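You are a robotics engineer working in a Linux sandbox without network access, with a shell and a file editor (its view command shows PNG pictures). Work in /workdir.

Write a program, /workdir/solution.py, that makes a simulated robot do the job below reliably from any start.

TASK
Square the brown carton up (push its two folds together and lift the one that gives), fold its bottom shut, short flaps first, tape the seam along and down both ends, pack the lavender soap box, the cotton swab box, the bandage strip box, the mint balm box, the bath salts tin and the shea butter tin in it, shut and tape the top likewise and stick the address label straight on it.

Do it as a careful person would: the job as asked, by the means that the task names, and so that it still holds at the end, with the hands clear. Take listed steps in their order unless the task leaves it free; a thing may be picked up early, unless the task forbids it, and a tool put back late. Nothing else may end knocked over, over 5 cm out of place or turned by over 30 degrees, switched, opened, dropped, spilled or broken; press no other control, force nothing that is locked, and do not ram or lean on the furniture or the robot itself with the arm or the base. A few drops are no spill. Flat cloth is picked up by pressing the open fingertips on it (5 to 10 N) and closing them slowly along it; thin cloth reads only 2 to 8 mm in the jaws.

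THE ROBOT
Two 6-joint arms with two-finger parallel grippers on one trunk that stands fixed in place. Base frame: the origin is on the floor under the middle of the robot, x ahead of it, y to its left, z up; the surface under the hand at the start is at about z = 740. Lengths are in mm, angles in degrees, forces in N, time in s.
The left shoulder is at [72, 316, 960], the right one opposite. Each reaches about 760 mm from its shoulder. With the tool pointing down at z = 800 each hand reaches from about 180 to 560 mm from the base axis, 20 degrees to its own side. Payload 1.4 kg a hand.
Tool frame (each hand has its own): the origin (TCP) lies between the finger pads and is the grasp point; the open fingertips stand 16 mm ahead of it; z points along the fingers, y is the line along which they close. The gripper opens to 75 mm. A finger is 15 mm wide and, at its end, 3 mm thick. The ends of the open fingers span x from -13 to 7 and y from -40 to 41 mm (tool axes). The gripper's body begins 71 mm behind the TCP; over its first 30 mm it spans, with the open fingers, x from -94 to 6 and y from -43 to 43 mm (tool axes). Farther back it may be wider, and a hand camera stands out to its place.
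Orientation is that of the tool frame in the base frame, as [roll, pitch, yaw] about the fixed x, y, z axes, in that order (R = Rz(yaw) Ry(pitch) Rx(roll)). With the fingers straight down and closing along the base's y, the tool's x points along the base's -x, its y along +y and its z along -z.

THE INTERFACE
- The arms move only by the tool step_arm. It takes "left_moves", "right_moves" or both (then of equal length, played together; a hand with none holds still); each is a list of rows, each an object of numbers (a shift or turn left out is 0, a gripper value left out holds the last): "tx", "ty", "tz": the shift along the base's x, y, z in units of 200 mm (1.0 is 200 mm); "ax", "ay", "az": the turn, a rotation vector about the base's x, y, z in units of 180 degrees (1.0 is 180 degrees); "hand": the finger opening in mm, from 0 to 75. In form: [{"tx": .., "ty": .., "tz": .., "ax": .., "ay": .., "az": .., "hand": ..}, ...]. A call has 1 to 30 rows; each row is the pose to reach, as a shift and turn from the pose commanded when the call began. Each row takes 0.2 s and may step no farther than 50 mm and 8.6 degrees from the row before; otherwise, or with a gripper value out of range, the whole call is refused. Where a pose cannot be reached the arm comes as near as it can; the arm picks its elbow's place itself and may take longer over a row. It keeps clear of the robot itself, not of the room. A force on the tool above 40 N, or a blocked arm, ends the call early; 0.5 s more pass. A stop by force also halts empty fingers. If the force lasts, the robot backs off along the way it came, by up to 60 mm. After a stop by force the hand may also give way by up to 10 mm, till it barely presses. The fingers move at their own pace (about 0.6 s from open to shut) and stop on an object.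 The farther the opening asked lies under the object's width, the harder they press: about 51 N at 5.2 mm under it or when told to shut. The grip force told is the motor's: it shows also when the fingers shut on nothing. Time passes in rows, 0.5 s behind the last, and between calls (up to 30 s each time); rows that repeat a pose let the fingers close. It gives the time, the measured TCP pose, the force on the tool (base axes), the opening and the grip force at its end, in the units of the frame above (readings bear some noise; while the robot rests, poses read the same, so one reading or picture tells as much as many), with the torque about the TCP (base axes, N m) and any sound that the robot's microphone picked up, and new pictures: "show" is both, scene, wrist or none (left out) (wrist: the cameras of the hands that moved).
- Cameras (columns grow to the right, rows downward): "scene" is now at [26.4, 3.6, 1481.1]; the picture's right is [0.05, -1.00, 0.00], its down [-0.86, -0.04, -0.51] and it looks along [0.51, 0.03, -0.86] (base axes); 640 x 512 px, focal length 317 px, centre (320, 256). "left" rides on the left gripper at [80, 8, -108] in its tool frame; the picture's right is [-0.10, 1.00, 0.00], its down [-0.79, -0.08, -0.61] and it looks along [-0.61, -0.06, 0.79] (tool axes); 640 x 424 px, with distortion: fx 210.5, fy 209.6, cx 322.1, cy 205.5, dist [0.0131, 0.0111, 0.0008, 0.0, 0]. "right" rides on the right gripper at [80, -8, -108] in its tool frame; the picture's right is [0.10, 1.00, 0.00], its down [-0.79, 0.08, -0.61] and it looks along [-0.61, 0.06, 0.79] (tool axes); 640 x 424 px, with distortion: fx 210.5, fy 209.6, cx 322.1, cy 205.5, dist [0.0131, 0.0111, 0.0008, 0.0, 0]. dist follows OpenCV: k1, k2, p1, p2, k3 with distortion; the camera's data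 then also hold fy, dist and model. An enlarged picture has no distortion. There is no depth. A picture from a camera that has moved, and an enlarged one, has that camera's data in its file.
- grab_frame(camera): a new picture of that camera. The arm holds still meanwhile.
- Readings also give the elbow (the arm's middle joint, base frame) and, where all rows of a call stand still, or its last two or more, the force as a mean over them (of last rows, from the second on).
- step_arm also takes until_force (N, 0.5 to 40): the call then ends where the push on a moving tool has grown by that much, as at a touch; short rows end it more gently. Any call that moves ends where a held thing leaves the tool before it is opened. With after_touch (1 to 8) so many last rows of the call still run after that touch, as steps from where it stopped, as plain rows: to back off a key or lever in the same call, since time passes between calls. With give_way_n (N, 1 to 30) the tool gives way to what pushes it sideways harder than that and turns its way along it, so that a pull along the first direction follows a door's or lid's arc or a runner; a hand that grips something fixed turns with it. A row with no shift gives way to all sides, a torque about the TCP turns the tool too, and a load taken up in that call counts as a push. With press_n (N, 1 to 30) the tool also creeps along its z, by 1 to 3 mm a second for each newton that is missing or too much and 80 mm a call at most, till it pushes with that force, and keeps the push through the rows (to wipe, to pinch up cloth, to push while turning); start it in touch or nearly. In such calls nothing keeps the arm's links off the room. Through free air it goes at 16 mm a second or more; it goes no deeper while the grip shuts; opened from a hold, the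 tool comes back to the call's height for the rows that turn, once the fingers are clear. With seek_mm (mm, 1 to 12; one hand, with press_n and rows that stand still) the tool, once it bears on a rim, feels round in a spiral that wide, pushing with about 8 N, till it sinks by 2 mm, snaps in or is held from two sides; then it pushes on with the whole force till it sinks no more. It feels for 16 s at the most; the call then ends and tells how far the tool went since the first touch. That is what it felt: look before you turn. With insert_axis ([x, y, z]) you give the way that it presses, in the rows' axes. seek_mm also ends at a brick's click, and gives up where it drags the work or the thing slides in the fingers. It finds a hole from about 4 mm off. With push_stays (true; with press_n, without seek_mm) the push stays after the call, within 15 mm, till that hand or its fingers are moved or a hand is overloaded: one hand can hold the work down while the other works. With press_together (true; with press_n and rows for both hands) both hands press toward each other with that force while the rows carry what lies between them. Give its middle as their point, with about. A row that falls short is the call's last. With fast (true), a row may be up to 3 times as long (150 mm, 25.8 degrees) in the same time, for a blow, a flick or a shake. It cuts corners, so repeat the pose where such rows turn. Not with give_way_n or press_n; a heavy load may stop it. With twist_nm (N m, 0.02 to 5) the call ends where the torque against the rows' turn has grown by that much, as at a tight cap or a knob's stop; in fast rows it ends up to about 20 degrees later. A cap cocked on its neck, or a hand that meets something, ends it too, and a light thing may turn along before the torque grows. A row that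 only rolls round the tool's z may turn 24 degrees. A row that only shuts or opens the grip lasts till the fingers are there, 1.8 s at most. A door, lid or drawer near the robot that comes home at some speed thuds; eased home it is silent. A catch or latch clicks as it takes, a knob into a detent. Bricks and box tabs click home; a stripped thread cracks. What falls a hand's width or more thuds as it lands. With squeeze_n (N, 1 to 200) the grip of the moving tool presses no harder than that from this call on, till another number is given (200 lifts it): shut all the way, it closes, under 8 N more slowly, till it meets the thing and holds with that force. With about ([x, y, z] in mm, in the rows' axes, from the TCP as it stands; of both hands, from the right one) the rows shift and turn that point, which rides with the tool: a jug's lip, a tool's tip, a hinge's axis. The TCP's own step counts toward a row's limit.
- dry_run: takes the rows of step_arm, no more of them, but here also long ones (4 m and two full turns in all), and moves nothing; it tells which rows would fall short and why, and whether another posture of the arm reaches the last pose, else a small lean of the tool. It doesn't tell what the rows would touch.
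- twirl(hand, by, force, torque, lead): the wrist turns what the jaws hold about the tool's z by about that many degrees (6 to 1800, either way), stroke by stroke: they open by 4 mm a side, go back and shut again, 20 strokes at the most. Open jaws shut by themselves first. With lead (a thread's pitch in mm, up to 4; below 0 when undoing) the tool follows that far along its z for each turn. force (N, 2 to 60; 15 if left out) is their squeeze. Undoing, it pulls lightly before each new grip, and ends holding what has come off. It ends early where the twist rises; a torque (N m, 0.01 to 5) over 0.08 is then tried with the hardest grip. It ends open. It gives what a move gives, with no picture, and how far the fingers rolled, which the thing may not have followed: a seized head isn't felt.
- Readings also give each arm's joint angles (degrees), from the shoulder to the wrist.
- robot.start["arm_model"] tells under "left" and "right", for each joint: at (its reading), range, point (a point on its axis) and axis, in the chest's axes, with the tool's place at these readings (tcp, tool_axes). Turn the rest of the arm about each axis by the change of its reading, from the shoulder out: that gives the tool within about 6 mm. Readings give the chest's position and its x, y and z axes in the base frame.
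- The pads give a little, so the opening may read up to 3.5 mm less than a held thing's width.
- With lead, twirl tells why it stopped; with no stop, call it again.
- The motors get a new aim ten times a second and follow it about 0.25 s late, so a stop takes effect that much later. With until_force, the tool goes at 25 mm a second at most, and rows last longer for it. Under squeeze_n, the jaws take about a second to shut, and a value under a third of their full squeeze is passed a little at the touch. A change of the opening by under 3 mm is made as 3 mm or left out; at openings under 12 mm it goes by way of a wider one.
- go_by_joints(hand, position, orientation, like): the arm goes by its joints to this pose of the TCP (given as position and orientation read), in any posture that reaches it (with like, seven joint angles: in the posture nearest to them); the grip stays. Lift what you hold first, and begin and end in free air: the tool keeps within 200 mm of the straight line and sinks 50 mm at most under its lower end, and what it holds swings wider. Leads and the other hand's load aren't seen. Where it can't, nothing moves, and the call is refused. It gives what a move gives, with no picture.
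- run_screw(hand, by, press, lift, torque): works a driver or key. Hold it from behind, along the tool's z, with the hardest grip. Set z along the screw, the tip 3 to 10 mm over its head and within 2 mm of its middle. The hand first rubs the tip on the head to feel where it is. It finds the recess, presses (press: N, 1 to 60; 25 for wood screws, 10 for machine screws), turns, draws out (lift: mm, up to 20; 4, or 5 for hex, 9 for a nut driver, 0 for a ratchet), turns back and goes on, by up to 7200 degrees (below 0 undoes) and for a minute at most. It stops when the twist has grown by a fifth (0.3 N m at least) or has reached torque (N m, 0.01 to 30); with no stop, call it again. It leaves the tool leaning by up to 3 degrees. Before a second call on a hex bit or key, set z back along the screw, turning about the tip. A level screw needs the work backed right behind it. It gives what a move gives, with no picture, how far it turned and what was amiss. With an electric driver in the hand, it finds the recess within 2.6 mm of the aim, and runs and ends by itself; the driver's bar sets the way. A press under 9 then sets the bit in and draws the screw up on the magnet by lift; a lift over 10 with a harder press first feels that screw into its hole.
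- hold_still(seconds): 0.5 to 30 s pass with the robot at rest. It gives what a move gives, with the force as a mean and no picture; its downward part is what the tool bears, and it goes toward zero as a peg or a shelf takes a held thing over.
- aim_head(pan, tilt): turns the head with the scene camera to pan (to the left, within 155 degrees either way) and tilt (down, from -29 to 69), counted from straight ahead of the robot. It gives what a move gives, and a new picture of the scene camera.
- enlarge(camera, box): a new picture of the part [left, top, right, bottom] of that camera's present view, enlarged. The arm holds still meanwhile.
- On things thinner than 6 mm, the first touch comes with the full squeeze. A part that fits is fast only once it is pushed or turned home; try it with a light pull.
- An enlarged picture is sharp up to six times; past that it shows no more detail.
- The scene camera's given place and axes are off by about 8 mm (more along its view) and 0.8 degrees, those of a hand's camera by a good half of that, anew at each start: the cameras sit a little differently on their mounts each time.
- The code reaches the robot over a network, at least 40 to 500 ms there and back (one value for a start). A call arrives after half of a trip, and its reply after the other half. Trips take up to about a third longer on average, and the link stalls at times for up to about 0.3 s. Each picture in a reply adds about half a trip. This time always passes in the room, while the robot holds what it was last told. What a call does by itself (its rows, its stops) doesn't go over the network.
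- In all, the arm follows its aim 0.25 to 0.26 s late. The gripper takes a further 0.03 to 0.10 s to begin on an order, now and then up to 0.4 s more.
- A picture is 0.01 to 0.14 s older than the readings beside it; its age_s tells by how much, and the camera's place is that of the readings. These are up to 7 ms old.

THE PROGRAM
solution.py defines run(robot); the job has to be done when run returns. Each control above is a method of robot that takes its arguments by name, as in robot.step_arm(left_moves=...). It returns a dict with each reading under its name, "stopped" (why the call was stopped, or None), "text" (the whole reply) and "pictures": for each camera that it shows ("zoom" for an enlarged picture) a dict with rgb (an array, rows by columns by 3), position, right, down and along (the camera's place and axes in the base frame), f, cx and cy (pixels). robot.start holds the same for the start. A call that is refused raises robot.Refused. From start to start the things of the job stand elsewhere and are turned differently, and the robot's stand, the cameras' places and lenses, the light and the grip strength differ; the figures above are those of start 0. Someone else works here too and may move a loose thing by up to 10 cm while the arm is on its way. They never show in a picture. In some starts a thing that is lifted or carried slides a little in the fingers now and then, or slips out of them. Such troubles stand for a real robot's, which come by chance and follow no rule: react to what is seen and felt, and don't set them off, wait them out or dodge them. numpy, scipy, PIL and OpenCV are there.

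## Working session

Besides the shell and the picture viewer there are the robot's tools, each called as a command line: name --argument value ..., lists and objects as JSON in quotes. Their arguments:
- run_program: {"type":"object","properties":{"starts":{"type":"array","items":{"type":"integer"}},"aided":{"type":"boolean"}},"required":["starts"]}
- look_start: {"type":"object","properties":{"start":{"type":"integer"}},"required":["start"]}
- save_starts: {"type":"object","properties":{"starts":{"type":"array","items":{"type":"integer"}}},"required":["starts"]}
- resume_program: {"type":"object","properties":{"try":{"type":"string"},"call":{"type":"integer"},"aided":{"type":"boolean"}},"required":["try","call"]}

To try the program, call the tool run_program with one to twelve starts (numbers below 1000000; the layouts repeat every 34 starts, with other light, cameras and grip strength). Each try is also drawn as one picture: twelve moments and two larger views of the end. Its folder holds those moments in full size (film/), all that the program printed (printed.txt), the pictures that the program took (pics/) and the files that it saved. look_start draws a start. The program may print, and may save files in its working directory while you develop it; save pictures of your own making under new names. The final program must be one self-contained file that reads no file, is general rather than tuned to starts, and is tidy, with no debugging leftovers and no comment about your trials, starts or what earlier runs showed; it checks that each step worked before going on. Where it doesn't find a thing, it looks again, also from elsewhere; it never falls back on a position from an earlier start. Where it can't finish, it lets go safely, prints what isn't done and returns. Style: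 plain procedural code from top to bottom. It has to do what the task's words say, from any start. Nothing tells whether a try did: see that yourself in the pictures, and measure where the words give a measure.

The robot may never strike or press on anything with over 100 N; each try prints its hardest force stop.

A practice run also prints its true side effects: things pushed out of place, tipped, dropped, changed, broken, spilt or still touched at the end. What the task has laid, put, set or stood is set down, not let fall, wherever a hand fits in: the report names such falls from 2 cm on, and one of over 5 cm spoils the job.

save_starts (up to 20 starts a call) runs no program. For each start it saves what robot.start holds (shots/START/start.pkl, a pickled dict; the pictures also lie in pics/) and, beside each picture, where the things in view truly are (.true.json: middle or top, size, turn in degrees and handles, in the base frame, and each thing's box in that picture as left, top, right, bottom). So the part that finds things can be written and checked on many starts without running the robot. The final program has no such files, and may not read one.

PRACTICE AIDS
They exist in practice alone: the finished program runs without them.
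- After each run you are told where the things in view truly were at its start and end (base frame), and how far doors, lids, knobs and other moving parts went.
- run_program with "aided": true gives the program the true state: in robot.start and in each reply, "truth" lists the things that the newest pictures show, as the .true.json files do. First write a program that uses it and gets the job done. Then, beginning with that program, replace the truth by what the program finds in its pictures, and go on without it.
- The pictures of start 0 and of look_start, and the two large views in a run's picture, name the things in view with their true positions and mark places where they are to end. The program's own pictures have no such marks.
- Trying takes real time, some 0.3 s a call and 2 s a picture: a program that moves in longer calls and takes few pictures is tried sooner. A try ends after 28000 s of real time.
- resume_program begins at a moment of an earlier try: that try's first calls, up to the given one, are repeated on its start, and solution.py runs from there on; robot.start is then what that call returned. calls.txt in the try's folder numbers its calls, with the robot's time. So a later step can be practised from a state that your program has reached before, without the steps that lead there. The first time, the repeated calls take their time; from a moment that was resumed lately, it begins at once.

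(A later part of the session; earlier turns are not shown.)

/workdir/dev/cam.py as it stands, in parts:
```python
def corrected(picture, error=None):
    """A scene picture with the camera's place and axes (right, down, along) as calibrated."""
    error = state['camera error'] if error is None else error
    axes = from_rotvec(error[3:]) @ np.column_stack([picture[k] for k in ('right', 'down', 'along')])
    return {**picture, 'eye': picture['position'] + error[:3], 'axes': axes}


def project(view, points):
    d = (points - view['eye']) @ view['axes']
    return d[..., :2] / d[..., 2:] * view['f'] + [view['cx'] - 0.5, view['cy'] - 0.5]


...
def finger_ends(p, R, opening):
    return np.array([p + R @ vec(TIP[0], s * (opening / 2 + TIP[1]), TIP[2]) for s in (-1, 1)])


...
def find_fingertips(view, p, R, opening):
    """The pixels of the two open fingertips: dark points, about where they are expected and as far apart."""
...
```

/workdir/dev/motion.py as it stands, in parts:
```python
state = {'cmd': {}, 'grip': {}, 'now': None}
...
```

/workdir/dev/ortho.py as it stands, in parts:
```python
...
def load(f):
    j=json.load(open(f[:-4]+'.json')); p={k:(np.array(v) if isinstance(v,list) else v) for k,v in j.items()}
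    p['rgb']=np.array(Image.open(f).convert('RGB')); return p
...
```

```bash
cd /workdir/dev; cat gun.py; echo ------; cat tape.py; echo ------; cat e18.py; echo -----; cat e19.py; echo ----; cat pack.py; echo ----; cat e20.py
```

```text
ROLLER = vec(235, -34, 0)
GUN_MIDDLE, GUN_WEIGHT = vec(108, 16, 0), 4.2
def gun_grip(gx, flip, gz=-4):
    return vec(gx, 0, gz), tool_axes(-Z, X if flip else -X)
def gun_axes(d, lean):
    gx = -Z * np.cos(np.radians(lean)) - d * np.sin(np.radians(lean)); gz = np.cross(Z, d)
    return np.column_stack([gx, np.cross(gz, gx), gz])
def hand_for(roller, G, g):
    return roller + G @ (g[0] - ROLLER), G @ g[1]
def at(origin, G, g, up=0):
    return origin + G @ g[0] + up * Z, G @ g[1]
def up(t, h):
    return t[0] + h * Z, t[1]
------
def twist(robot, box, goal):
    """Turns the standing carton about its middle between two fingertips that bear on its end walls."""
    (c0, yaw0), (c1, yaw1) = box, goal

    def at(hand, t, off, h=-30, push=0):
        c, (u, v) = c0 + (c1 - c0) * t, frame(yaw0 + (yaw1 - yaw0) * t)
        s = SIDE[hand]
        R = rot(v, -18) @ tool_axes(-Z, -v) if hand == 'left' else rot(u, 28) @ tool_axes(-Z, -u)
        return pushing(hand, c - s * (118 + off) * u + h * Z, R, s * push * u)
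    print([[round(margin(h, at(h, a, 0))) for a in (0, 1)] for h in SIDE])
    move(robot, **{h: [at(h, 0, 30, 110), at(h, 0, 22)] for h in SIDE}, grips={'left': 0, 'right': 0}, mm=25)
    move(robot, **{h: [at(h, a, 0, push=4) for a in np.linspace(0, 1, 6)] for h in SIDE}, mm=7, rest=2); report('twisted')
    move(robot, **{h: at(h, 1, 22) for h in SIDE}, mm=10)
    move(robot, **{h: at(h, 1, 30, 120) for h in SIDE}, mm=25)


def hold_flaps(robot, box):
    c, yaw = box
    spot, R = c - 74 * frame(yaw)[0], slant(30, yaw)
    move(robot, left=[tip_pose(spot + 130 * Z, R), tip_pose(spot + 60 * Z, R)], grips={'left': 58})
    move(robot, left=[pushing('left', spot + h * Z, R, -f * Z) for h, f in ((35, 0), (20, 6), (5, 12))], mm=7)
    bear_down(robot, {'left': (spot, R, 16)})


def fetch_gun(robot, handle, yaw, rest):
    G, G2 = rot(Z, yaw), rot(Z, -90)
    g = gun_grip(25, False)
    move(robot, right=[at(handle, G, g, 200), at(handle, G, g, 50)], grips={'right': 50})
    move(robot, right=at(handle, G, g), mm=12)
    grip(robot, 'right', 0, squeeze_n=200)
    move(robot, right=at(handle, G, g, 110), mm=15)
    move(robot, right=at(rest, G2, g, 110), mm=15, deg=5, rest=2)
    move(robot, right=at(rest, G2, g, 2), mm=10, rest=2); see('down', rest - 100 * Y)
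    grip(robot, 'right', 50)
    g2 = gun_grip(52, True)
    move(robot, right=[at(rest, G2, g, 70), at(rest, G2, g2, 70)])
    move(robot, right=at(rest, G2, g2), mm=12)
    grip(robot, 'right', 0); see('gripped', rest - 100 * Y)
    move(robot, right=at(rest, G2, g2, 190), mm=15, rest=2)


def tape_seam(robot, box):
    c, yaw = box
    u, v = frame(yaw)
    axes = np.column_stack([u, v, Z])
    g = gun_grip(60, True)
    trim = np.zeros(3)

    def roller():
        p, R = pose('right')
        return (p + R @ g[1].T @ (ROLLER - g[0]) - c) @ axes

    def command(along, h, lean, fu=0, fz=0):
        r, G = c + axes @ (vec(along, 0, h) + trim), gun_axes(-u, lean)
        return braced('right', hand_for(r, G, g), [(r + G @ (GUN_MIDDLE - ROLLER), -GUN_WEIGHT * Z), (r, fu * u + fz * Z)])

    def go(*way, free=(0, 1, 0), mm=8, tag=None):
        move(robot, right=[command(*w) for w in way], mm=mm, deg=3, rest=1)
        trim[:] = np.clip(trim + 0.7 * vec(*free) * (vec(way[-1][0], 0, way[-1][1]) - roller()), -15, 15)
        print('   roller', np.round(way[-1]), roller().round(0), trim.round(0), state['now'].get('heard'), state['now']['stopped'])
        if tag: see(tag, c + way[-1][0] * u, 150)
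        return roller()
    move(robot, right=command(180, 20, 0), mm=20, deg=5)
    go((150, -56, 0), mm=15, free=(1, 1, 1))
    go((140, -56, 0), free=(1, 1, 1))
    wall = go((122, -56, 0, 4))[0]
    wall = go((wall, -56, 0, 7), tag='wall')[0]
    for h in range(-14, 35, 5):
        along, _, top = go((wall, h, 0, 7, -2))
        if along < wall - 14:
            break
    along, _, top = go((along, top - 3, 0, 2, 8))
    top = go((along - 6, top, 0, 2, 9), tag='top')[2]
    go((wall - 70, top, 0, 2, 9), free=(1, 1, 0))
    go((wall - 114, top, 5, 2, 9), free=(1, 1, 0), tag='mid')
    spot, R = c - 40 * u + 63 * v, slant(55, -82)
    here = tip('left')
    move(robot, left=[tip_pose(here, pose('left')[1]), tip_pose(here + 25 * Z, pose('left')[1])], mm=12)
    move(robot, left=[tip_pose(c - 90 * u + 60 * v + 35 * Z, slant(45, -65)), tip_pose(spot + 12 * Z, R)], grips={'left': 0}, mm=20)
    move(robot, left=tip_pose(spot - 2 * Z, R), mm=6)
    spot = bear_down(robot, {'left': (spot, R, 20)})['left']
    end = (wall + 126) / 2 - 252
    top = go((-30, top, 20, 2, 9), (-60, top, 40, 2, 9), free=(1, 1, 0))[2]
    top = go((-85, top, 54, 2, 9), free=(1, 1, 0))[2]
    go((end + 24, top, 54, 2, 9), free=(1, 1, 0), tag='edge')
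    go((end + 16, top, 54, 2, 2), (end, top - 2, 54, 2, 1), (end - 6, top - 14, 54, 1, 1), (end - 4, top - 28, 54, 0, 2), tag='round')
    move(robot, left=pushing('left', spot, R, -20 * Z - 4 * u), mm=6)
    end = go((end, top - 28, 54, -4, 2), free=(0, 1, 1))[0]
    go((end, top - 28, 54, -7, 2), tag='last wall')
    go((end, top - 72, 52, -7, 2), tag='down')
    for lean in (44, 37, 30, 23):
        go((end, top - 72, lean, -5, 0))
        if 'snap' in str(state['now'].get('heard')):
            break
    move(robot, left=pushing('left', spot, R, -18 * Z), right=command(-170, -50, 35), mm=8)
    move(robot, right=[command(-180, 50, 35), command(-60, 70, 5)], mm=20, deg=5)
    here = tip('left')
    move(robot, left=[tip_pose(here, R), tip_pose(here + 25 * Z, R)], mm=10)
    move(robot, left=[tip_pose(here + 90 * Z + 80 * Y, R), PARK['left']])


def lay_gun(robot, rest):
    G, g = rot(Z, -90), gun_grip(52, True)
    move(robot, right=at(rest, G, g, 200), mm=25, deg=6)
    move(robot, right=at(rest, G, g, 50), mm=20)
    move(robot, right=at(rest, G, g, 2), mm=10, rest=2); report('laid', ['right'])
    grip(robot, 'right', 50)
    move(robot, right=[at(rest, G, g, 120), PARK['right']])
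------
ROBOT = []
def see(tag, P, half=200):
    zoom(ROBOT[0], P, half); print(tag, end=''); carton_truth()
def where(z=914):
    c = truth()['brown carton']; u, v = frame(c['yaw']); return vec(*c['centre'][:2], z) + 77 * v, c['yaw']
def run(robot):
    begin(robot); ROBOT.append(robot)
    head(robot, 0, 58)
    state['cmd']['left'] = shifted(pose('left'), (-vec(21, -17, 23), -vec(-5, -6, 1)))
    tape_seam(robot, where())
    lay_gun(robot, vec(288, -335, 778))
    see('taped', vec(450, -60, 880), 200)
    c, yaw = where()
    twist(robot, (c, yaw), (vec(430, -50, 914), -78))
    move(robot, **PARK)
    see('twisted', vec(450, -60, 880), 200); print(where())
-----
ROBOT = []
def see(tag, P, half=200):
    zoom(ROBOT[0], P, half); print(tag, end=''); carton_truth()
def where(z=914):
    c = truth()['brown carton']; u, v = frame(c['yaw']); return vec(*c['centre'][:2], z) + 77 * v, c['yaw']
def run(robot):
    begin(robot); ROBOT.append(robot)
    head(robot, 0, 58)
    c, yaw = where()
    twist(robot, (c, yaw), (vec(450, -40, 914), -92))
    move(robot, **PARK)
    see('twisted', vec(450, -60, 880), 200); print(where())
    c, yaw = where()
    quarter_turn(robot, (c, yaw), vec(410, -10), -92)
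    move(robot, **PARK)
    see('lying', vec(450, -20, 850), 260); print(truth()['brown carton'])
    b = truth()['brown carton']; u, v = frame(b['yaw'])
    u1, v1 = frame(-118)
    stand_up(robot, 'left', vec(*b['centre'][:2], TABLE) + 50 * v, u, 174, vec(370, -5, TABLE) - 77 * v1, u1)
    move(robot, **PARK)
    see('open', vec(430, 40, 850), 260); print(truth()['brown carton'])
----
ITEMS = {'lavender soap box': (75, 50, 28), 'cotton swab box': (75, 50, 30), 'bandage strip box': (70, 45, 26),
         'mint balm box': (70, 40, 34), 'bath salts tin': (46, 46, 48), 'shea butter tin': (50, 50, 34)}
SLOTS = ((1, 1), (-1, -1), (1, -1), (-1, 1), (0, 1), (0, -1))
BOARD, FLOOR, RIM = TABLE + 9, TABLE + 8, TABLE + 172


def hold_height(size):
    return max(size[2] - 12, 24)


def way_in(box, size, slot, lean):
    """The left hand's poses from above the open carton down to the place of an item, the heel and the camera passing the rim one by one."""
    (c, yaw), (end, row) = box, slot
    u, v = frame(yaw)
    ahead = (end or 1) * u
    low = FLOOR + hold_height(size) + 6
    across = 67 - size[1] / 2 - 5

    def at(along, side, z, tilt):
        R = rot(np.cross(-Z, row * v), tilt) @ slant(lean, np.degrees(np.arctan2(ahead[1], ahead[0])))
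        return vec(*c[:2], z) + along * ahead + side * row * v, R
    if end:
        last = 104 - size[0] / 2 - 5
        way = [(35, 0, RIM + 50, 0), (35, 0, RIM + 18, 0), (57, 0, RIM - 14, 0), (57, 0, RIM - 40, 0), (42, 6, RIM - 75, 4),
               (44, across - 6, low + 38, 14), (54, across, low + 14, 15), (last, across, low, 15)]
    else:
        way = [(-12, 0, RIM + 55, 0), (-12, 0, RIM - 60, 0), (6, 8, RIM - 84, 6), (4, across - 4, low + 42, 14), (0, across, low + 20, 15), (0, across, low, 15)]
    return [at(*w) for w in way]


def grasp_poses(place, size, lean):
    """The poses in which the left hand could hold an item: across a box, or from any side on a tin."""
    p, yaw = place
    round_one = size[0] == size[1]
    bearings = np.arange(0, 360, 15) if round_one else (yaw, yaw + 180)
    return [(vec(*p[:2], BOARD + hold_height(size)) - (0 if round_one else 5) * frame(b)[0], slant(lean, b)) for b in bearings]


def lean_needed(hand, target):
    easier = eased(hand, target, 3)
    return np.linalg.norm(rotvec(easier[1] @ target[1].T)) if margin(hand, easier) >= 3 else 90


def pack_item(robot, name, place, box, slot):
    size, lean = ITEMS[name], 35 if slot[0] else 0
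    g = max(grasp_poses(place, size, lean), key=lambda g: min(margin('left', up(g, 70)), 20) - 0.02 * abs(solve_arm('left', *g)[0][5]))
    move(robot, left=[up(g, 190), up(g, 70)], grips={'left': size[1] + 24}, rest=1)
    bias = settle(robot, 'left', up(g, 70), 1)
    move(robot, left=shifted(g, bias), mm=12, rest=1); report('at', ['left'])
    grip(robot, 'left', 0, squeeze_n=12); report('gripped', ['left'])
    see('gripped', g[0], 130)
    way = way_in(box, size, slot, lean)
    move(robot, left=up(g, 60), mm=12)
    move(robot, left=[(vec(*g[0][:2], RIM + 60), g[1]), way[0]], rest=1)
    bias = settle(robot, 'left', eased('left', way[0]), 1)
    move(robot, left=[shifted(w, bias) for w in way[1:]], mm=10, deg=4, rest=1); report('in', ['left'])
    see('in', box[0] + 100 * Z, 200); print(truth().get(name))
    grip(robot, 'left', gap('left') + 10)
    move(robot, left=[shifted(up(way[-1], 22), bias)] + [shifted(w, bias) for w in way[-3::-1]], mm=14, deg=5)
    move(robot, left=(vec(300, 330, RIM + 70), DOWN))


def carry(robot, box, goal):
    """Slides the open carton along the table, a hand on each short flap."""
    (c0, yaw0), (c1, yaw1) = box, goal

    def at(hand, t, h):
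        c, (u, v) = c0 + (c1 - c0) * t, frame(yaw0 + (yaw1 - yaw0) * t)
        return vec(*c[:2], RIM + h) - 112 * SIDE[hand] * u, slant(22, yaw0 + (yaw1 - yaw0) * t + 90)
    print([[round(margin(h, at(h, a, -18))) for a in (0, 1)] for h in SIDE])
    move(robot, **{h: [at(h, 0, 80), at(h, 0, 40)] for h in SIDE}, grips={'left': 50, 'right': 50})
    move(robot, **{h: at(h, 0, -18) for h in SIDE}, mm=12, rest=1)
    move(robot, **{h: at(h, 0, -18) for h in SIDE}, grips={'left': 0, 'right': 0}, squeeze_n=20, rest=7); report('held')
    move(robot, **{h: [at(h, t, -14) for t in np.linspace(0, 1, 6)] for h in SIDE}, mm=10, deg=3, rest=2); report('carried')
    move(robot, **{h: at(h, 1, -18) for h in SIDE}, grips={'left': 40, 'right': 40}, rest=4)
    move(robot, **{h: at(h, 1, 70) for h in SIDE}, mm=20)
----
ROBOT = []
def see(tag, P, half=200):
    zoom(ROBOT[0], P, half)
def where():
    c = truth()['brown carton']; u, v = frame(c['yaw']); return vec(*c['centre'][:2], TABLE) - 77 * v, c['yaw']
def run(robot):
    begin(robot); ROBOT.append(robot)
    head(robot, 0, 58)
    T = truth()
    c, yaw = where()
    carry(robot, (c, yaw), (vec(360, -5, TABLE), -136))
    move(robot, **PARK)
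    see('', c + 100 * Z)
    for (name, size), slot in zip(ITEMS.items(), SLOTS):
        box = where(); print(name, box)
        pack_item(robot, name, (T[name]['centre'], T[name]['yaw']), box, slot)
        see('', box[0] + 100 * Z); t = truth().get(name)
        if t: print('  ->', ((t['centre'] - where()[0]) @ np.column_stack([*frame(where()[1]), Z])).round(0), t['yaw'] - where()[1], t['tilt'])
```

```bash
cd /workdir/dev; cat cam.py; echo ------; cat cal4.py; echo ------; cat e22.py; echo -----; cat ortho.py; echo ----; cat lay2.py; cat v.sh; cat mont.py
```

```text
def corrected(picture, error=None):
    """A scene picture with the camera's place and axes (right, down, along) as calibrated."""
    error = state['camera error'] if error is None else error
    axes = from_rotvec(error[3:]) @ np.column_stack([picture[k] for k in ('right', 'down', 'along')])
    return {**picture, 'eye': picture['position'] + error[:3], 'axes': axes}


def project(view, points):
    d = (points - view['eye']) @ view['axes']
    return d[..., :2] / d[..., 2:] * view['f'] + [view['cx'] - 0.5, view['cy'] - 0.5]


def sighted(view, pixel, z):
    """The point at height z that a pixel shows."""
    ray = view['axes'] @ vec(pixel[0] + 0.5 - view['cx'], pixel[1] + 0.5 - view['cy'], view['f'])
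    return view['eye'] + ray * (z - view['eye'][2]) / ray[2]


def px_per_mm(view, point):
    return view['f'] / ((point - view['eye']) @ view['axes'][:, 2])


def hsv(rgb, blur=1.0):
    """Hue in degrees, saturation and brightness from 0 to 1."""
    return cv2.cvtColor(cv2.GaussianBlur(rgb.astype('f4') / 255, (0, 0), blur), cv2.COLOR_RGB2HSV).transpose(2, 0, 1)


def finger_ends(p, R, opening):
    return np.array([p + R @ vec(TIP[0], s * (opening / 2 + TIP[1]), TIP[2]) for s in (-1, 1)])


TIP = vec(0, 1.5, 16)


def find_fingertips(view, p, R, opening):
    """The pixels of the two open fingertips: dark points, about where they are expected and as far apart."""
    _, saturation, brightness = hsv(view['rgb'])
    wood = saturation > 0.25
    if wood.mean() < 0.1:
        return None
    dark = (saturation < 0.55 * np.median(saturation[wood])) & (brightness < 0.8 * np.median(brightness[wood]))
    dark = cv2.morphologyEx(dark.astype('u1'), cv2.MORPH_OPEN, np.ones((3, 3)))
    scale = px_per_mm(view, p)
    r = int(9 * scale)
    disc = cv2.getStructuringElement(cv2.MORPH_ELLIPSE, (2 * r + 1,) * 2).astype('f4')
    share = cv2.filter2D(dark.astype('f4'), -1, disc / disc.sum()) + 1 - dark
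    corners = np.argwhere((share < 0.3) & (share > 0.07) & (share == cv2.erode(share, disc.astype('u1'))))[:, ::-1]
    pixels = np.argwhere(dark)[:, ::-1]
    ends, choices = finger_ends(p, R, opening), []
    for end, s in zip(ends, (-1, 1)):
        expected = project(view, end)
        way = unit(expected - project(view, end + R @ vec(-6, 3 * s, -20)))
        choices.append([])
        for corner in corners[np.linalg.norm(corners - expected, axis=1) < 50 * scale]:
            near = pixels[np.linalg.norm(pixels - corner, axis=1) < r]
            if unit(corner - near.mean(0)) @ way > 0.85:
                point = near[near @ way > (near @ way).max() - 1.5 * scale].mean(0)
                choices[-1].append(point - expected)
    pairs = [(a, b) for a in choices[0] for b in choices[1] if np.linalg.norm(a - b) < 12 * scale]
    return project(view, ends) + min(pairs, key=lambda ab: np.linalg.norm(ab[0] - ab[1])) if pairs else None


def fit_errors(sightings):
    """The scene camera's error and each joint's offset that best explain where the fingertips were seen."""
    spread = np.r_[[6] * 3, [0.8] * 3, [1, 1, 1, 2, 2, 4] * 2]

    def misfit(x):
        rows = []
        for hand, q, opening, picture, seen in sightings:
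            view = corrected(picture, x[:6])
            p, R = chain(hand, q + (x[6:12] if hand == 'left' else x[12:]))[4:]
            a, b = (project(view, finger_ends(p, R, opening)) - seen) / px_per_mm(view, p)
            rows += [(a + b) / 2.5, (a - b) / 0.8]
        return np.r_[np.ravel(rows), x / spread]
    fit = least_squares(misfit, least_squares(misfit, np.zeros(18), loss='soft_l1').x, loss='cauchy', f_scale=2)
    return fit.x, fit.fun[:-18].reshape(-1, 4)
------
for f in ('kin','motion','cam'): exec(open(f'/workdir/dev/{f}.py').read())
import pickle,sys,glob
np.set_printoptions(suppress=True,linewidth=200)
state['camera error']=np.zeros(6)
D={}
for d in sorted(glob.glob('/workdir/runs/061*')):
    log=pickle.load(open(d+'/cal.pkl','rb')); S=[]; got=''
    for hand,(p,R),g,pic,cmd in log['shows']:
        s=find_fingertips(corrected(pic),p,R,g); got+='.x'[s is not None]
        if s is not None: S.append((hand,solve_arm(hand,p,R)[0],g,pic,s))
    D[d]=S; print(d[-8:],got)
for t in ((0,1.5,16),(-3,1.5,16),(3,1.5,16),(0,1.5,13),(0,1.5,19),(0,2.5,16),(0,.5,16)):
    TIP=vec(*t); F=[fit_errors(S) for S in D.values()]; r=np.vstack([f[1] for f in F])
    print(t,np.sqrt((r**2).mean(0)).round(2),np.log1p((r/2)**2).sum().round(1))
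    if t==(0,1.5,16):
        for f in F: print('    ',f[0].round(1))
------
SHOWS = ((-60, 130, 870, 60, -90, 0), (-60, 130, 870, 20, -90, -90), (-140, 60, 900, 10, -90, -90), (20, 100, 870, 40, -90, -45), (-60, 0, 870, 45, -60, 0),
         (-140, -130, 970, 80, -90, 45), (-140, -130, 1080, 80, -120, 0), (-140, 0, 1080, 80, -60, 45), (-140, 130, 1080, 80, -30, 0), (-140, 130, 1080, 80, -90, 45))
def run(robot):
    begin(robot)
    move(robot, left=up(pose('left'), 50), right=up(pose('right'), 50))
    move(robot, **PARK)
    head(robot, 0, 56)
    T = truth(); lab = vec(*T['address label']['centre'])
    cam = np.array(state['scene']['position'])
    log = {'truth': T, 'wide': state['scene'], 'shows': []}
    log['right'] = zoom(robot, lab + vec(0, 60, -40), 240)['pictures']['zoom']
    log['mid'] = zoom(robot, lab + vec(-20, 420, -84), 320)['pictures']['zoom']
    log['left'] = zoom(robot, lab + vec(0, 800, -70), 260)['pictures']['zoom']
    for hand, s in SIDE.items():
        for x, y, z, lean, az, roll in SHOWS:
            foot = vec(lab[0] + x, lab[1] + 400 + s * y, TABLE)
            P = foot + (cam - foot) * (z - TABLE) / (cam[2] - TABLE)
            t = tip_pose(P, slant(lean, s * az) @ rot(Z, s * roll))
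            move(robot, **{hand: t}, rest=1, mm=45, deg=8)
            if state['now']['stopped'] or margin(hand, t) < 0: print(hand, z, lean, round(margin(hand, t)), state['now']['stopped'])
            o = zoom(robot, tip(hand, (0, 0, 0)), 110)
            log['shows'].append((hand, pose(hand), gap(hand), o['pictures']['zoom'], state['cmd'][hand]))
        move(robot, **{hand: PARK[hand]})
    pickle.dump(log, open('cal.pkl', 'wb'))
-----
import sys,json,numpy as np,cv2
from PIL import Image
def load(f):
    j=json.load(open(f[:-4]+'.json')); p={k:(np.array(v) if isinstance(v,list) else v) for k,v in j.items()}
    p['rgb']=np.array(Image.open(f).convert('RGB')); return p
def ortho(p,z,x0,x1,y0,y1,s=2,grid=20):
    xs=np.arange(x1,x0,-1/s); ys=np.arange(y1,y0,-1/s)
    P=np.stack([*np.meshgrid(xs,ys,indexing='ij'),np.full((len(xs),len(ys)),z)],-1)-p['position']
    d=P@p['along']; u=p['cx']+p['f']*(P@p['right'])/d-.5; v=p['cy']+p.get('fy',p['f'])*(P@p['down'])/d-.5
    im=cv2.remap(p['rgb'],u.astype('f4'),v.astype('f4'),cv2.INTER_LINEAR).copy()
    for x in range(int(np.ceil(x0/grid))*grid,x1,grid):
        r=int((x1-x)*s); cv2.putText(im,str(x),(0,r),0,.35,(0,0,255)); im[min(r,len(xs)-1),::6]=(0,255,255)
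    for y in range(int(np.ceil(y0/grid))*grid,y1,grid):
        c=int((y1-y)*s); cv2.putText(im,str(y),(c-12,10),0,.35,(0,0,255)); im[::6,min(c,len(ys)-1)]=(0,255,255)
    return im
if __name__=='__main__':
    a=sys.argv; Image.fromarray(ortho(load(a[1]),*map(int,a[2:]))).save('/workdir/pics/m.png')
----
import json,numpy as np,glob
L={}
for s in range(0,34):
    T={}
    for f in glob.glob(f'/workdir/shots/{s}/pics/*.true.json'):
        d=json.load(open(f)); d=d['things'] if isinstance(d,dict) else d
        for x in d: T[x['name']]=x
    L[s]=T
if __name__=='__main__':
  for s,T in L.items():
    c=T.get('brown carton'); l=T.get('address label'); b=T.get('toiletries work board')
    it={k.split()[0][:4]:v for k,v in T.items() if k.endswith(('box','tin'))}
    print(s,'c',c and [int(a) for a in c['centre'][:2]],c and int(c['yaw']),'lab',l and [int(a) for a in l['centre'][:2]],'board',b and [int(a) for a in b['centre'][:2]],b and int(b['yaw']),' '.join(f"{k}{int(v['centre'][0])},{int(v['centre'][1])},{int(v['yaw'])}" for k,v in it.items() if k in('lave','mint','shea')))
  print(L[25]['lavender soap box'], L[25]['bath salts tin'])
#!/bin/bash
# v.sh cols width [glob] : montage of the last run's zooms
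cd /workdir; d=$(ls -dt runs/* | head -1); echo $d; python3 dev/mont.py $1 $2 $(ls $d/pics/*${3:-zoom}.png | tail -${4:-12})
import sys,glob
from PIL import Image, ImageDraw
# mont.py cols width files...
cols=int(sys.argv[1]); w=int(sys.argv[2]); fs=sys.argv[3:]
ims=[Image.open(f).convert('RGB') for f in fs]
h=max(int(m.height*w/m.width) for m in ims)
W=Image.new('RGB',(cols*w,((len(ims)+cols-1)//cols)*h))
for i,(m,f) in enumerate(zip(ims,fs)):
    m=m.resize((w,int(m.height*w/m.width)),Image.LANCZOS); d=ImageDraw.Draw(m); d.rectangle([0,0,90,12],fill='black'); d.text((2,0),f.split('/')[-1][:-4],fill='yellow')
    W.paste(m,((i%cols)*w,(i//cols)*h))
W.save('/workdir/pics/m.png')
```

```bash
cd /workdir; ls runs/061_start25/pics | head -40; python3 - <<'E'
import pickle,numpy as np
from PIL import Image
log=pickle.load(open('runs/061_start25/cal.pkl','rb'))
ims=[Image.fromarray(log[k]['rgb']) for k in ('wide','right','mid','left')]
print([i.size for i in ims])
W=Image.new('RGB',(1280,1024))
for i,m in enumerate(ims): W.paste(m.resize((640,512)),((i%2)*640,(i//2)*512))
W.save('pics/m.png')
print(log['shows'][0][3]['rgb'].shape, log['shows'][0][3].keys())
E
```

```text
000_left.json
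000_left.png
000_right.json
000_right.png
000_scene.json
000_scene.png
003_scene.json
003_scene.png
004_zoom.json
004_zoom.png
005_zoom.json
005_zoom.png
006_zoom.json
006_zoom.png
008_zoom.json
008_zoom.png
011_zoom.json
011_zoom.png
013_zoom.json
013_zoom.png
015_zoom.json
015_zoom.png
018_zoom.json
018_zoom.png
020_zoom.json
020_zoom.png
023_zoom.json
023_zoom.png
025_zoom.json
025_zoom.png
028_zoom.json
028_zoom.png
030_zoom.json
030_zoom.png
034_zoom.json
034_zoom.png
037_zoom.json
037_zoom.png
039_zoom.json
039_zoom.png
[(640, 512), (640, 512), (640, 512), (640, 512)]
(512, 640, 3) dict_keys(['position', 'right', 'down', 'along', 'f', 'cx', 'cy', 'age_s', 'rgb'])
```

View /workdir/pics/m.png

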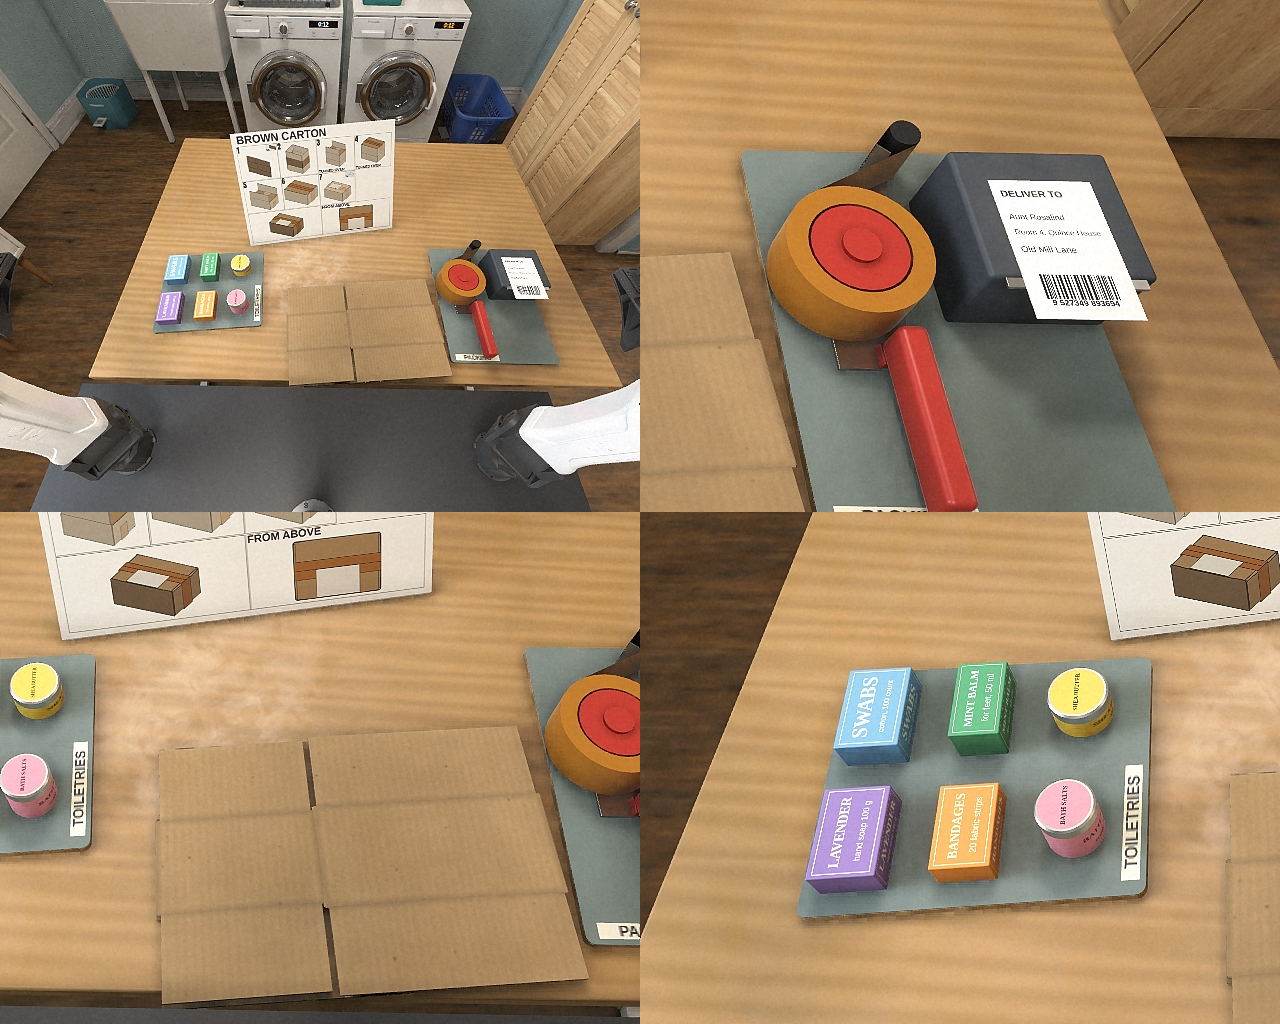

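```bash
cd /workdir/dev; cat > cal5.py <<'E'
for f in ('kin','motion','cam'): exec(open(f'/workdir/dev/{f}.py').read())
import pickle,sys,glob
from PIL import Image
np.set_printoptions(suppress=True,linewidth=200)
state['camera error']=np.zeros(6)
d=sys.argv[1]
log=pickle.load(open(d+'/cal.pkl','rb'))
W=Image.new('RGB',(5*320,4*256))
for i,(hand,(p,R),g,pic,cmd) in enumerate(log['shows']):
    v=corrected(pic); im=pic['rgb'].copy()
    s=find_fingertips(v,p,R,g)
    for e in project(v,finger_ends(p,R,g)): cv2.circle(im,tuple(map(int,e)),6,(0,0,255),2)
    if s is not None:
        for e in s: cv2.circle(im,tuple(map(int,e)),8,(0,255,0),2)
    W.paste(Image.fromarray(im).resize((320,256),Image.LANCZOS),((i%5)*320,(i//5)*256))
W.save('/workdir/pics/m.png')
E
python3 cal5.py ../runs/061_start25 2>/dev/null
```

```text
(no output)
```

View /workdir/pics/m.png

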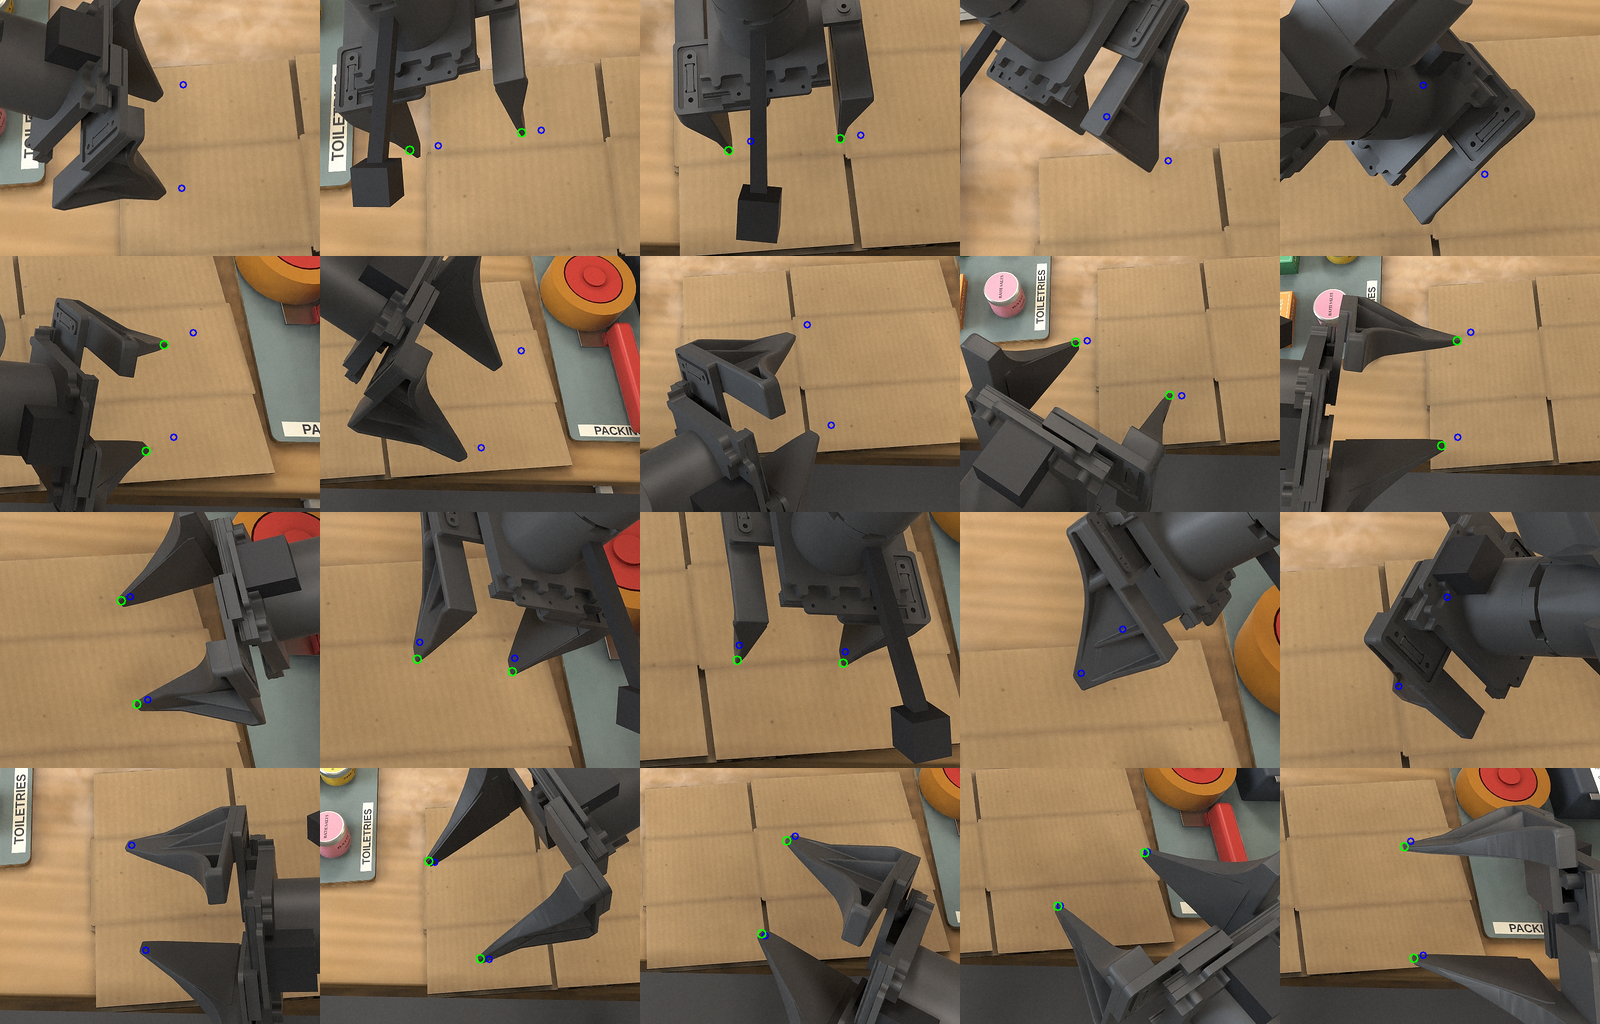

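```bash
cd /workdir/dev; sed -i 's/(share < 0.3)/(share < 0.42)/; s/if unit(corner - near.mean(0)) @ way > 0.85:/if (corner - near.mean(0)) @ way > 0.8 * np.linalg.norm(corner - near.mean(0)):/' cam.py; python3 cal4.py; cat cal3.py | head -60
```

```text
1_start1 ..x..xxxxxxx...xxxxx
_start18 .....xxxxxxxx..xxxxx
_start25 .xx..xxxxxxxx..xxxxx
_start28 xx.x.xxx.xxxx..xxxxx
(0, 1.5, 16) [0.8  1.14 1.3  1.22] 43.0
     [20.1 -2.9 -7.3  0.5  1.2 -0.1  0.8  1.1 -0.4 -0.7 -0.3 -2.7 -0.7  1.2 -0.2  1.2  1.1 -1.5]
     [-4.4  2.   1.5 -0.3  0.4 -0.  -0.3  0.5 -0.3  3.7  1.3  1.8  0.   0.5 -0.2  2.7  0.8  0. ]
     [ 6.  -0.7  2.9 -1.1  0.8  0.8 -0.2  1.1 -0.1  2.9  1.1  5.  -0.6  0.5  0.3  1.8 -0.3 -3.5]
     [ 8.  -3.2  5.4 -0.2  1.6  1.3 -1.4  0.8  0.8  1.8  0.6 -1.7  0.7  1.1 -0.2 -0.9 -1.   0.6]
(-3, 1.5, 16) [0.87 1.44 1.44 1.19] 51.7
(3, 1.5, 16) [0.91 1.32 1.22 1.28] 51.8
(0, 1.5, 13) [0.77 1.38 1.35 1.17] 49.3
(0, 1.5, 19) [1.29 1.49 1.36 1.38] 62.6
(0, 2.5, 16) [1.27 1.29 1.2  1.43] 57.0
(0, 0.5, 16) [0.77 1.01 1.66 1.19] 46.5
exec(open('/workdir/dev/kin.py').read())
import pickle,sys
np.set_printoptions(suppress=True,linewidth=200)
def grav(q):
    # torque proxies: hand mass at wrist-ish, forearm mass
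    def U(q):
        sh,el,w1,w2,p,R=chain('left',q); return 0.8*(w2+R@vec(0,0,80))[2]+0.7*w1[2]+1.0*(el+w1)[2]/2+1.0*el[2]
    return np.array([(U(q+.01*e)-U(q))/.01 for e in np.eye(6)])*0.00981*57.3
for run in ('060_start25','060_start18'):
    out=[o for o in pickle.load(open(f'/workdir/runs/{run}/res2.pkl','rb')) if o[2]>0.72]
    for mode in ('none','offsets','offsets+mount','offsets+mount+flex','offsets+mount+flex+lash'):
        def f(x):
            r=[]
            for q,e,g,n,p,R,qc in out:
                dq=x[:6]+(x[12:18]*np.tanh(grav(q)*[1,.3,.3,1,1,1]) if 'flex' in mode else 0)+(x[18:24]*np.tanh((qc-q)/.2) if 'lash' in mode else 0)
                m=jacobian('left',q)@dq*(mode!='none')
                if 'mount' in mode: m=m+np.r_[R@(x[6:9]+np.cross(np.radians(x[9:12]),-vec(80,8,-108))),R@x[9:12]]
                r.append((e-m)*[1,1,1,3,3,3])
            return np.r_[np.ravel(r),x/np.r_[[4]*6,[4]*3,[.5]*3,[1]*12]]
        s=least_squares(f,np.zeros(24),loss='soft_l1'); r=s.fun[:-24].reshape(-1,6)/[1,1,1,3,3,3]
        print(run,mode,'rms',np.sqrt((r**2).mean(0)).round(1),'\n    ',s.x.round(1))
```

```bash
cd /workdir/dev; cat > cal5.py <<'E'
for f in ('kin','motion','cam'): exec(open(f'/workdir/dev/{f}.py').read())
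import pickle,sys,glob
from PIL import Image
state['camera error']=np.zeros(6)
W=Image.new('RGB',(5*320,4*256)); k=0
for d in sorted(glob.glob('/workdir/runs/061*')):
  log=pickle.load(open(d+'/cal.pkl','rb'))
  for i,(hand,(p,R),g,pic,cmd) in enumerate(log['shows']):
    v=corrected(pic); im=pic['rgb'].copy()
    s=find_fingertips(v,p,R,g)
    if s is not None or i%10 in(3,4): continue
    _, saturation, brightness = hsv(pic['rgb']); wood = saturation > 0.25
    dark = (saturation < 0.55 * np.median(saturation[wood])) & (brightness < 0.8 * np.median(brightness[wood]))
    for e in project(v,finger_ends(p,R,g)): cv2.circle(im,tuple(map(int,e)),6,(0,0,255),2)
    W.paste(Image.fromarray(im).resize((320,256),Image.LANCZOS),((k%5)*320,(k//5)*512)); 
    W.paste(Image.fromarray(dark.astype('u1')*255).resize((320,256),Image.LANCZOS),((k%5)*320,(k//5)*512+256)); k+=1
W.save('/workdir/pics/m.png')
E
python3 cal5.py
```

```text
(no output)
```

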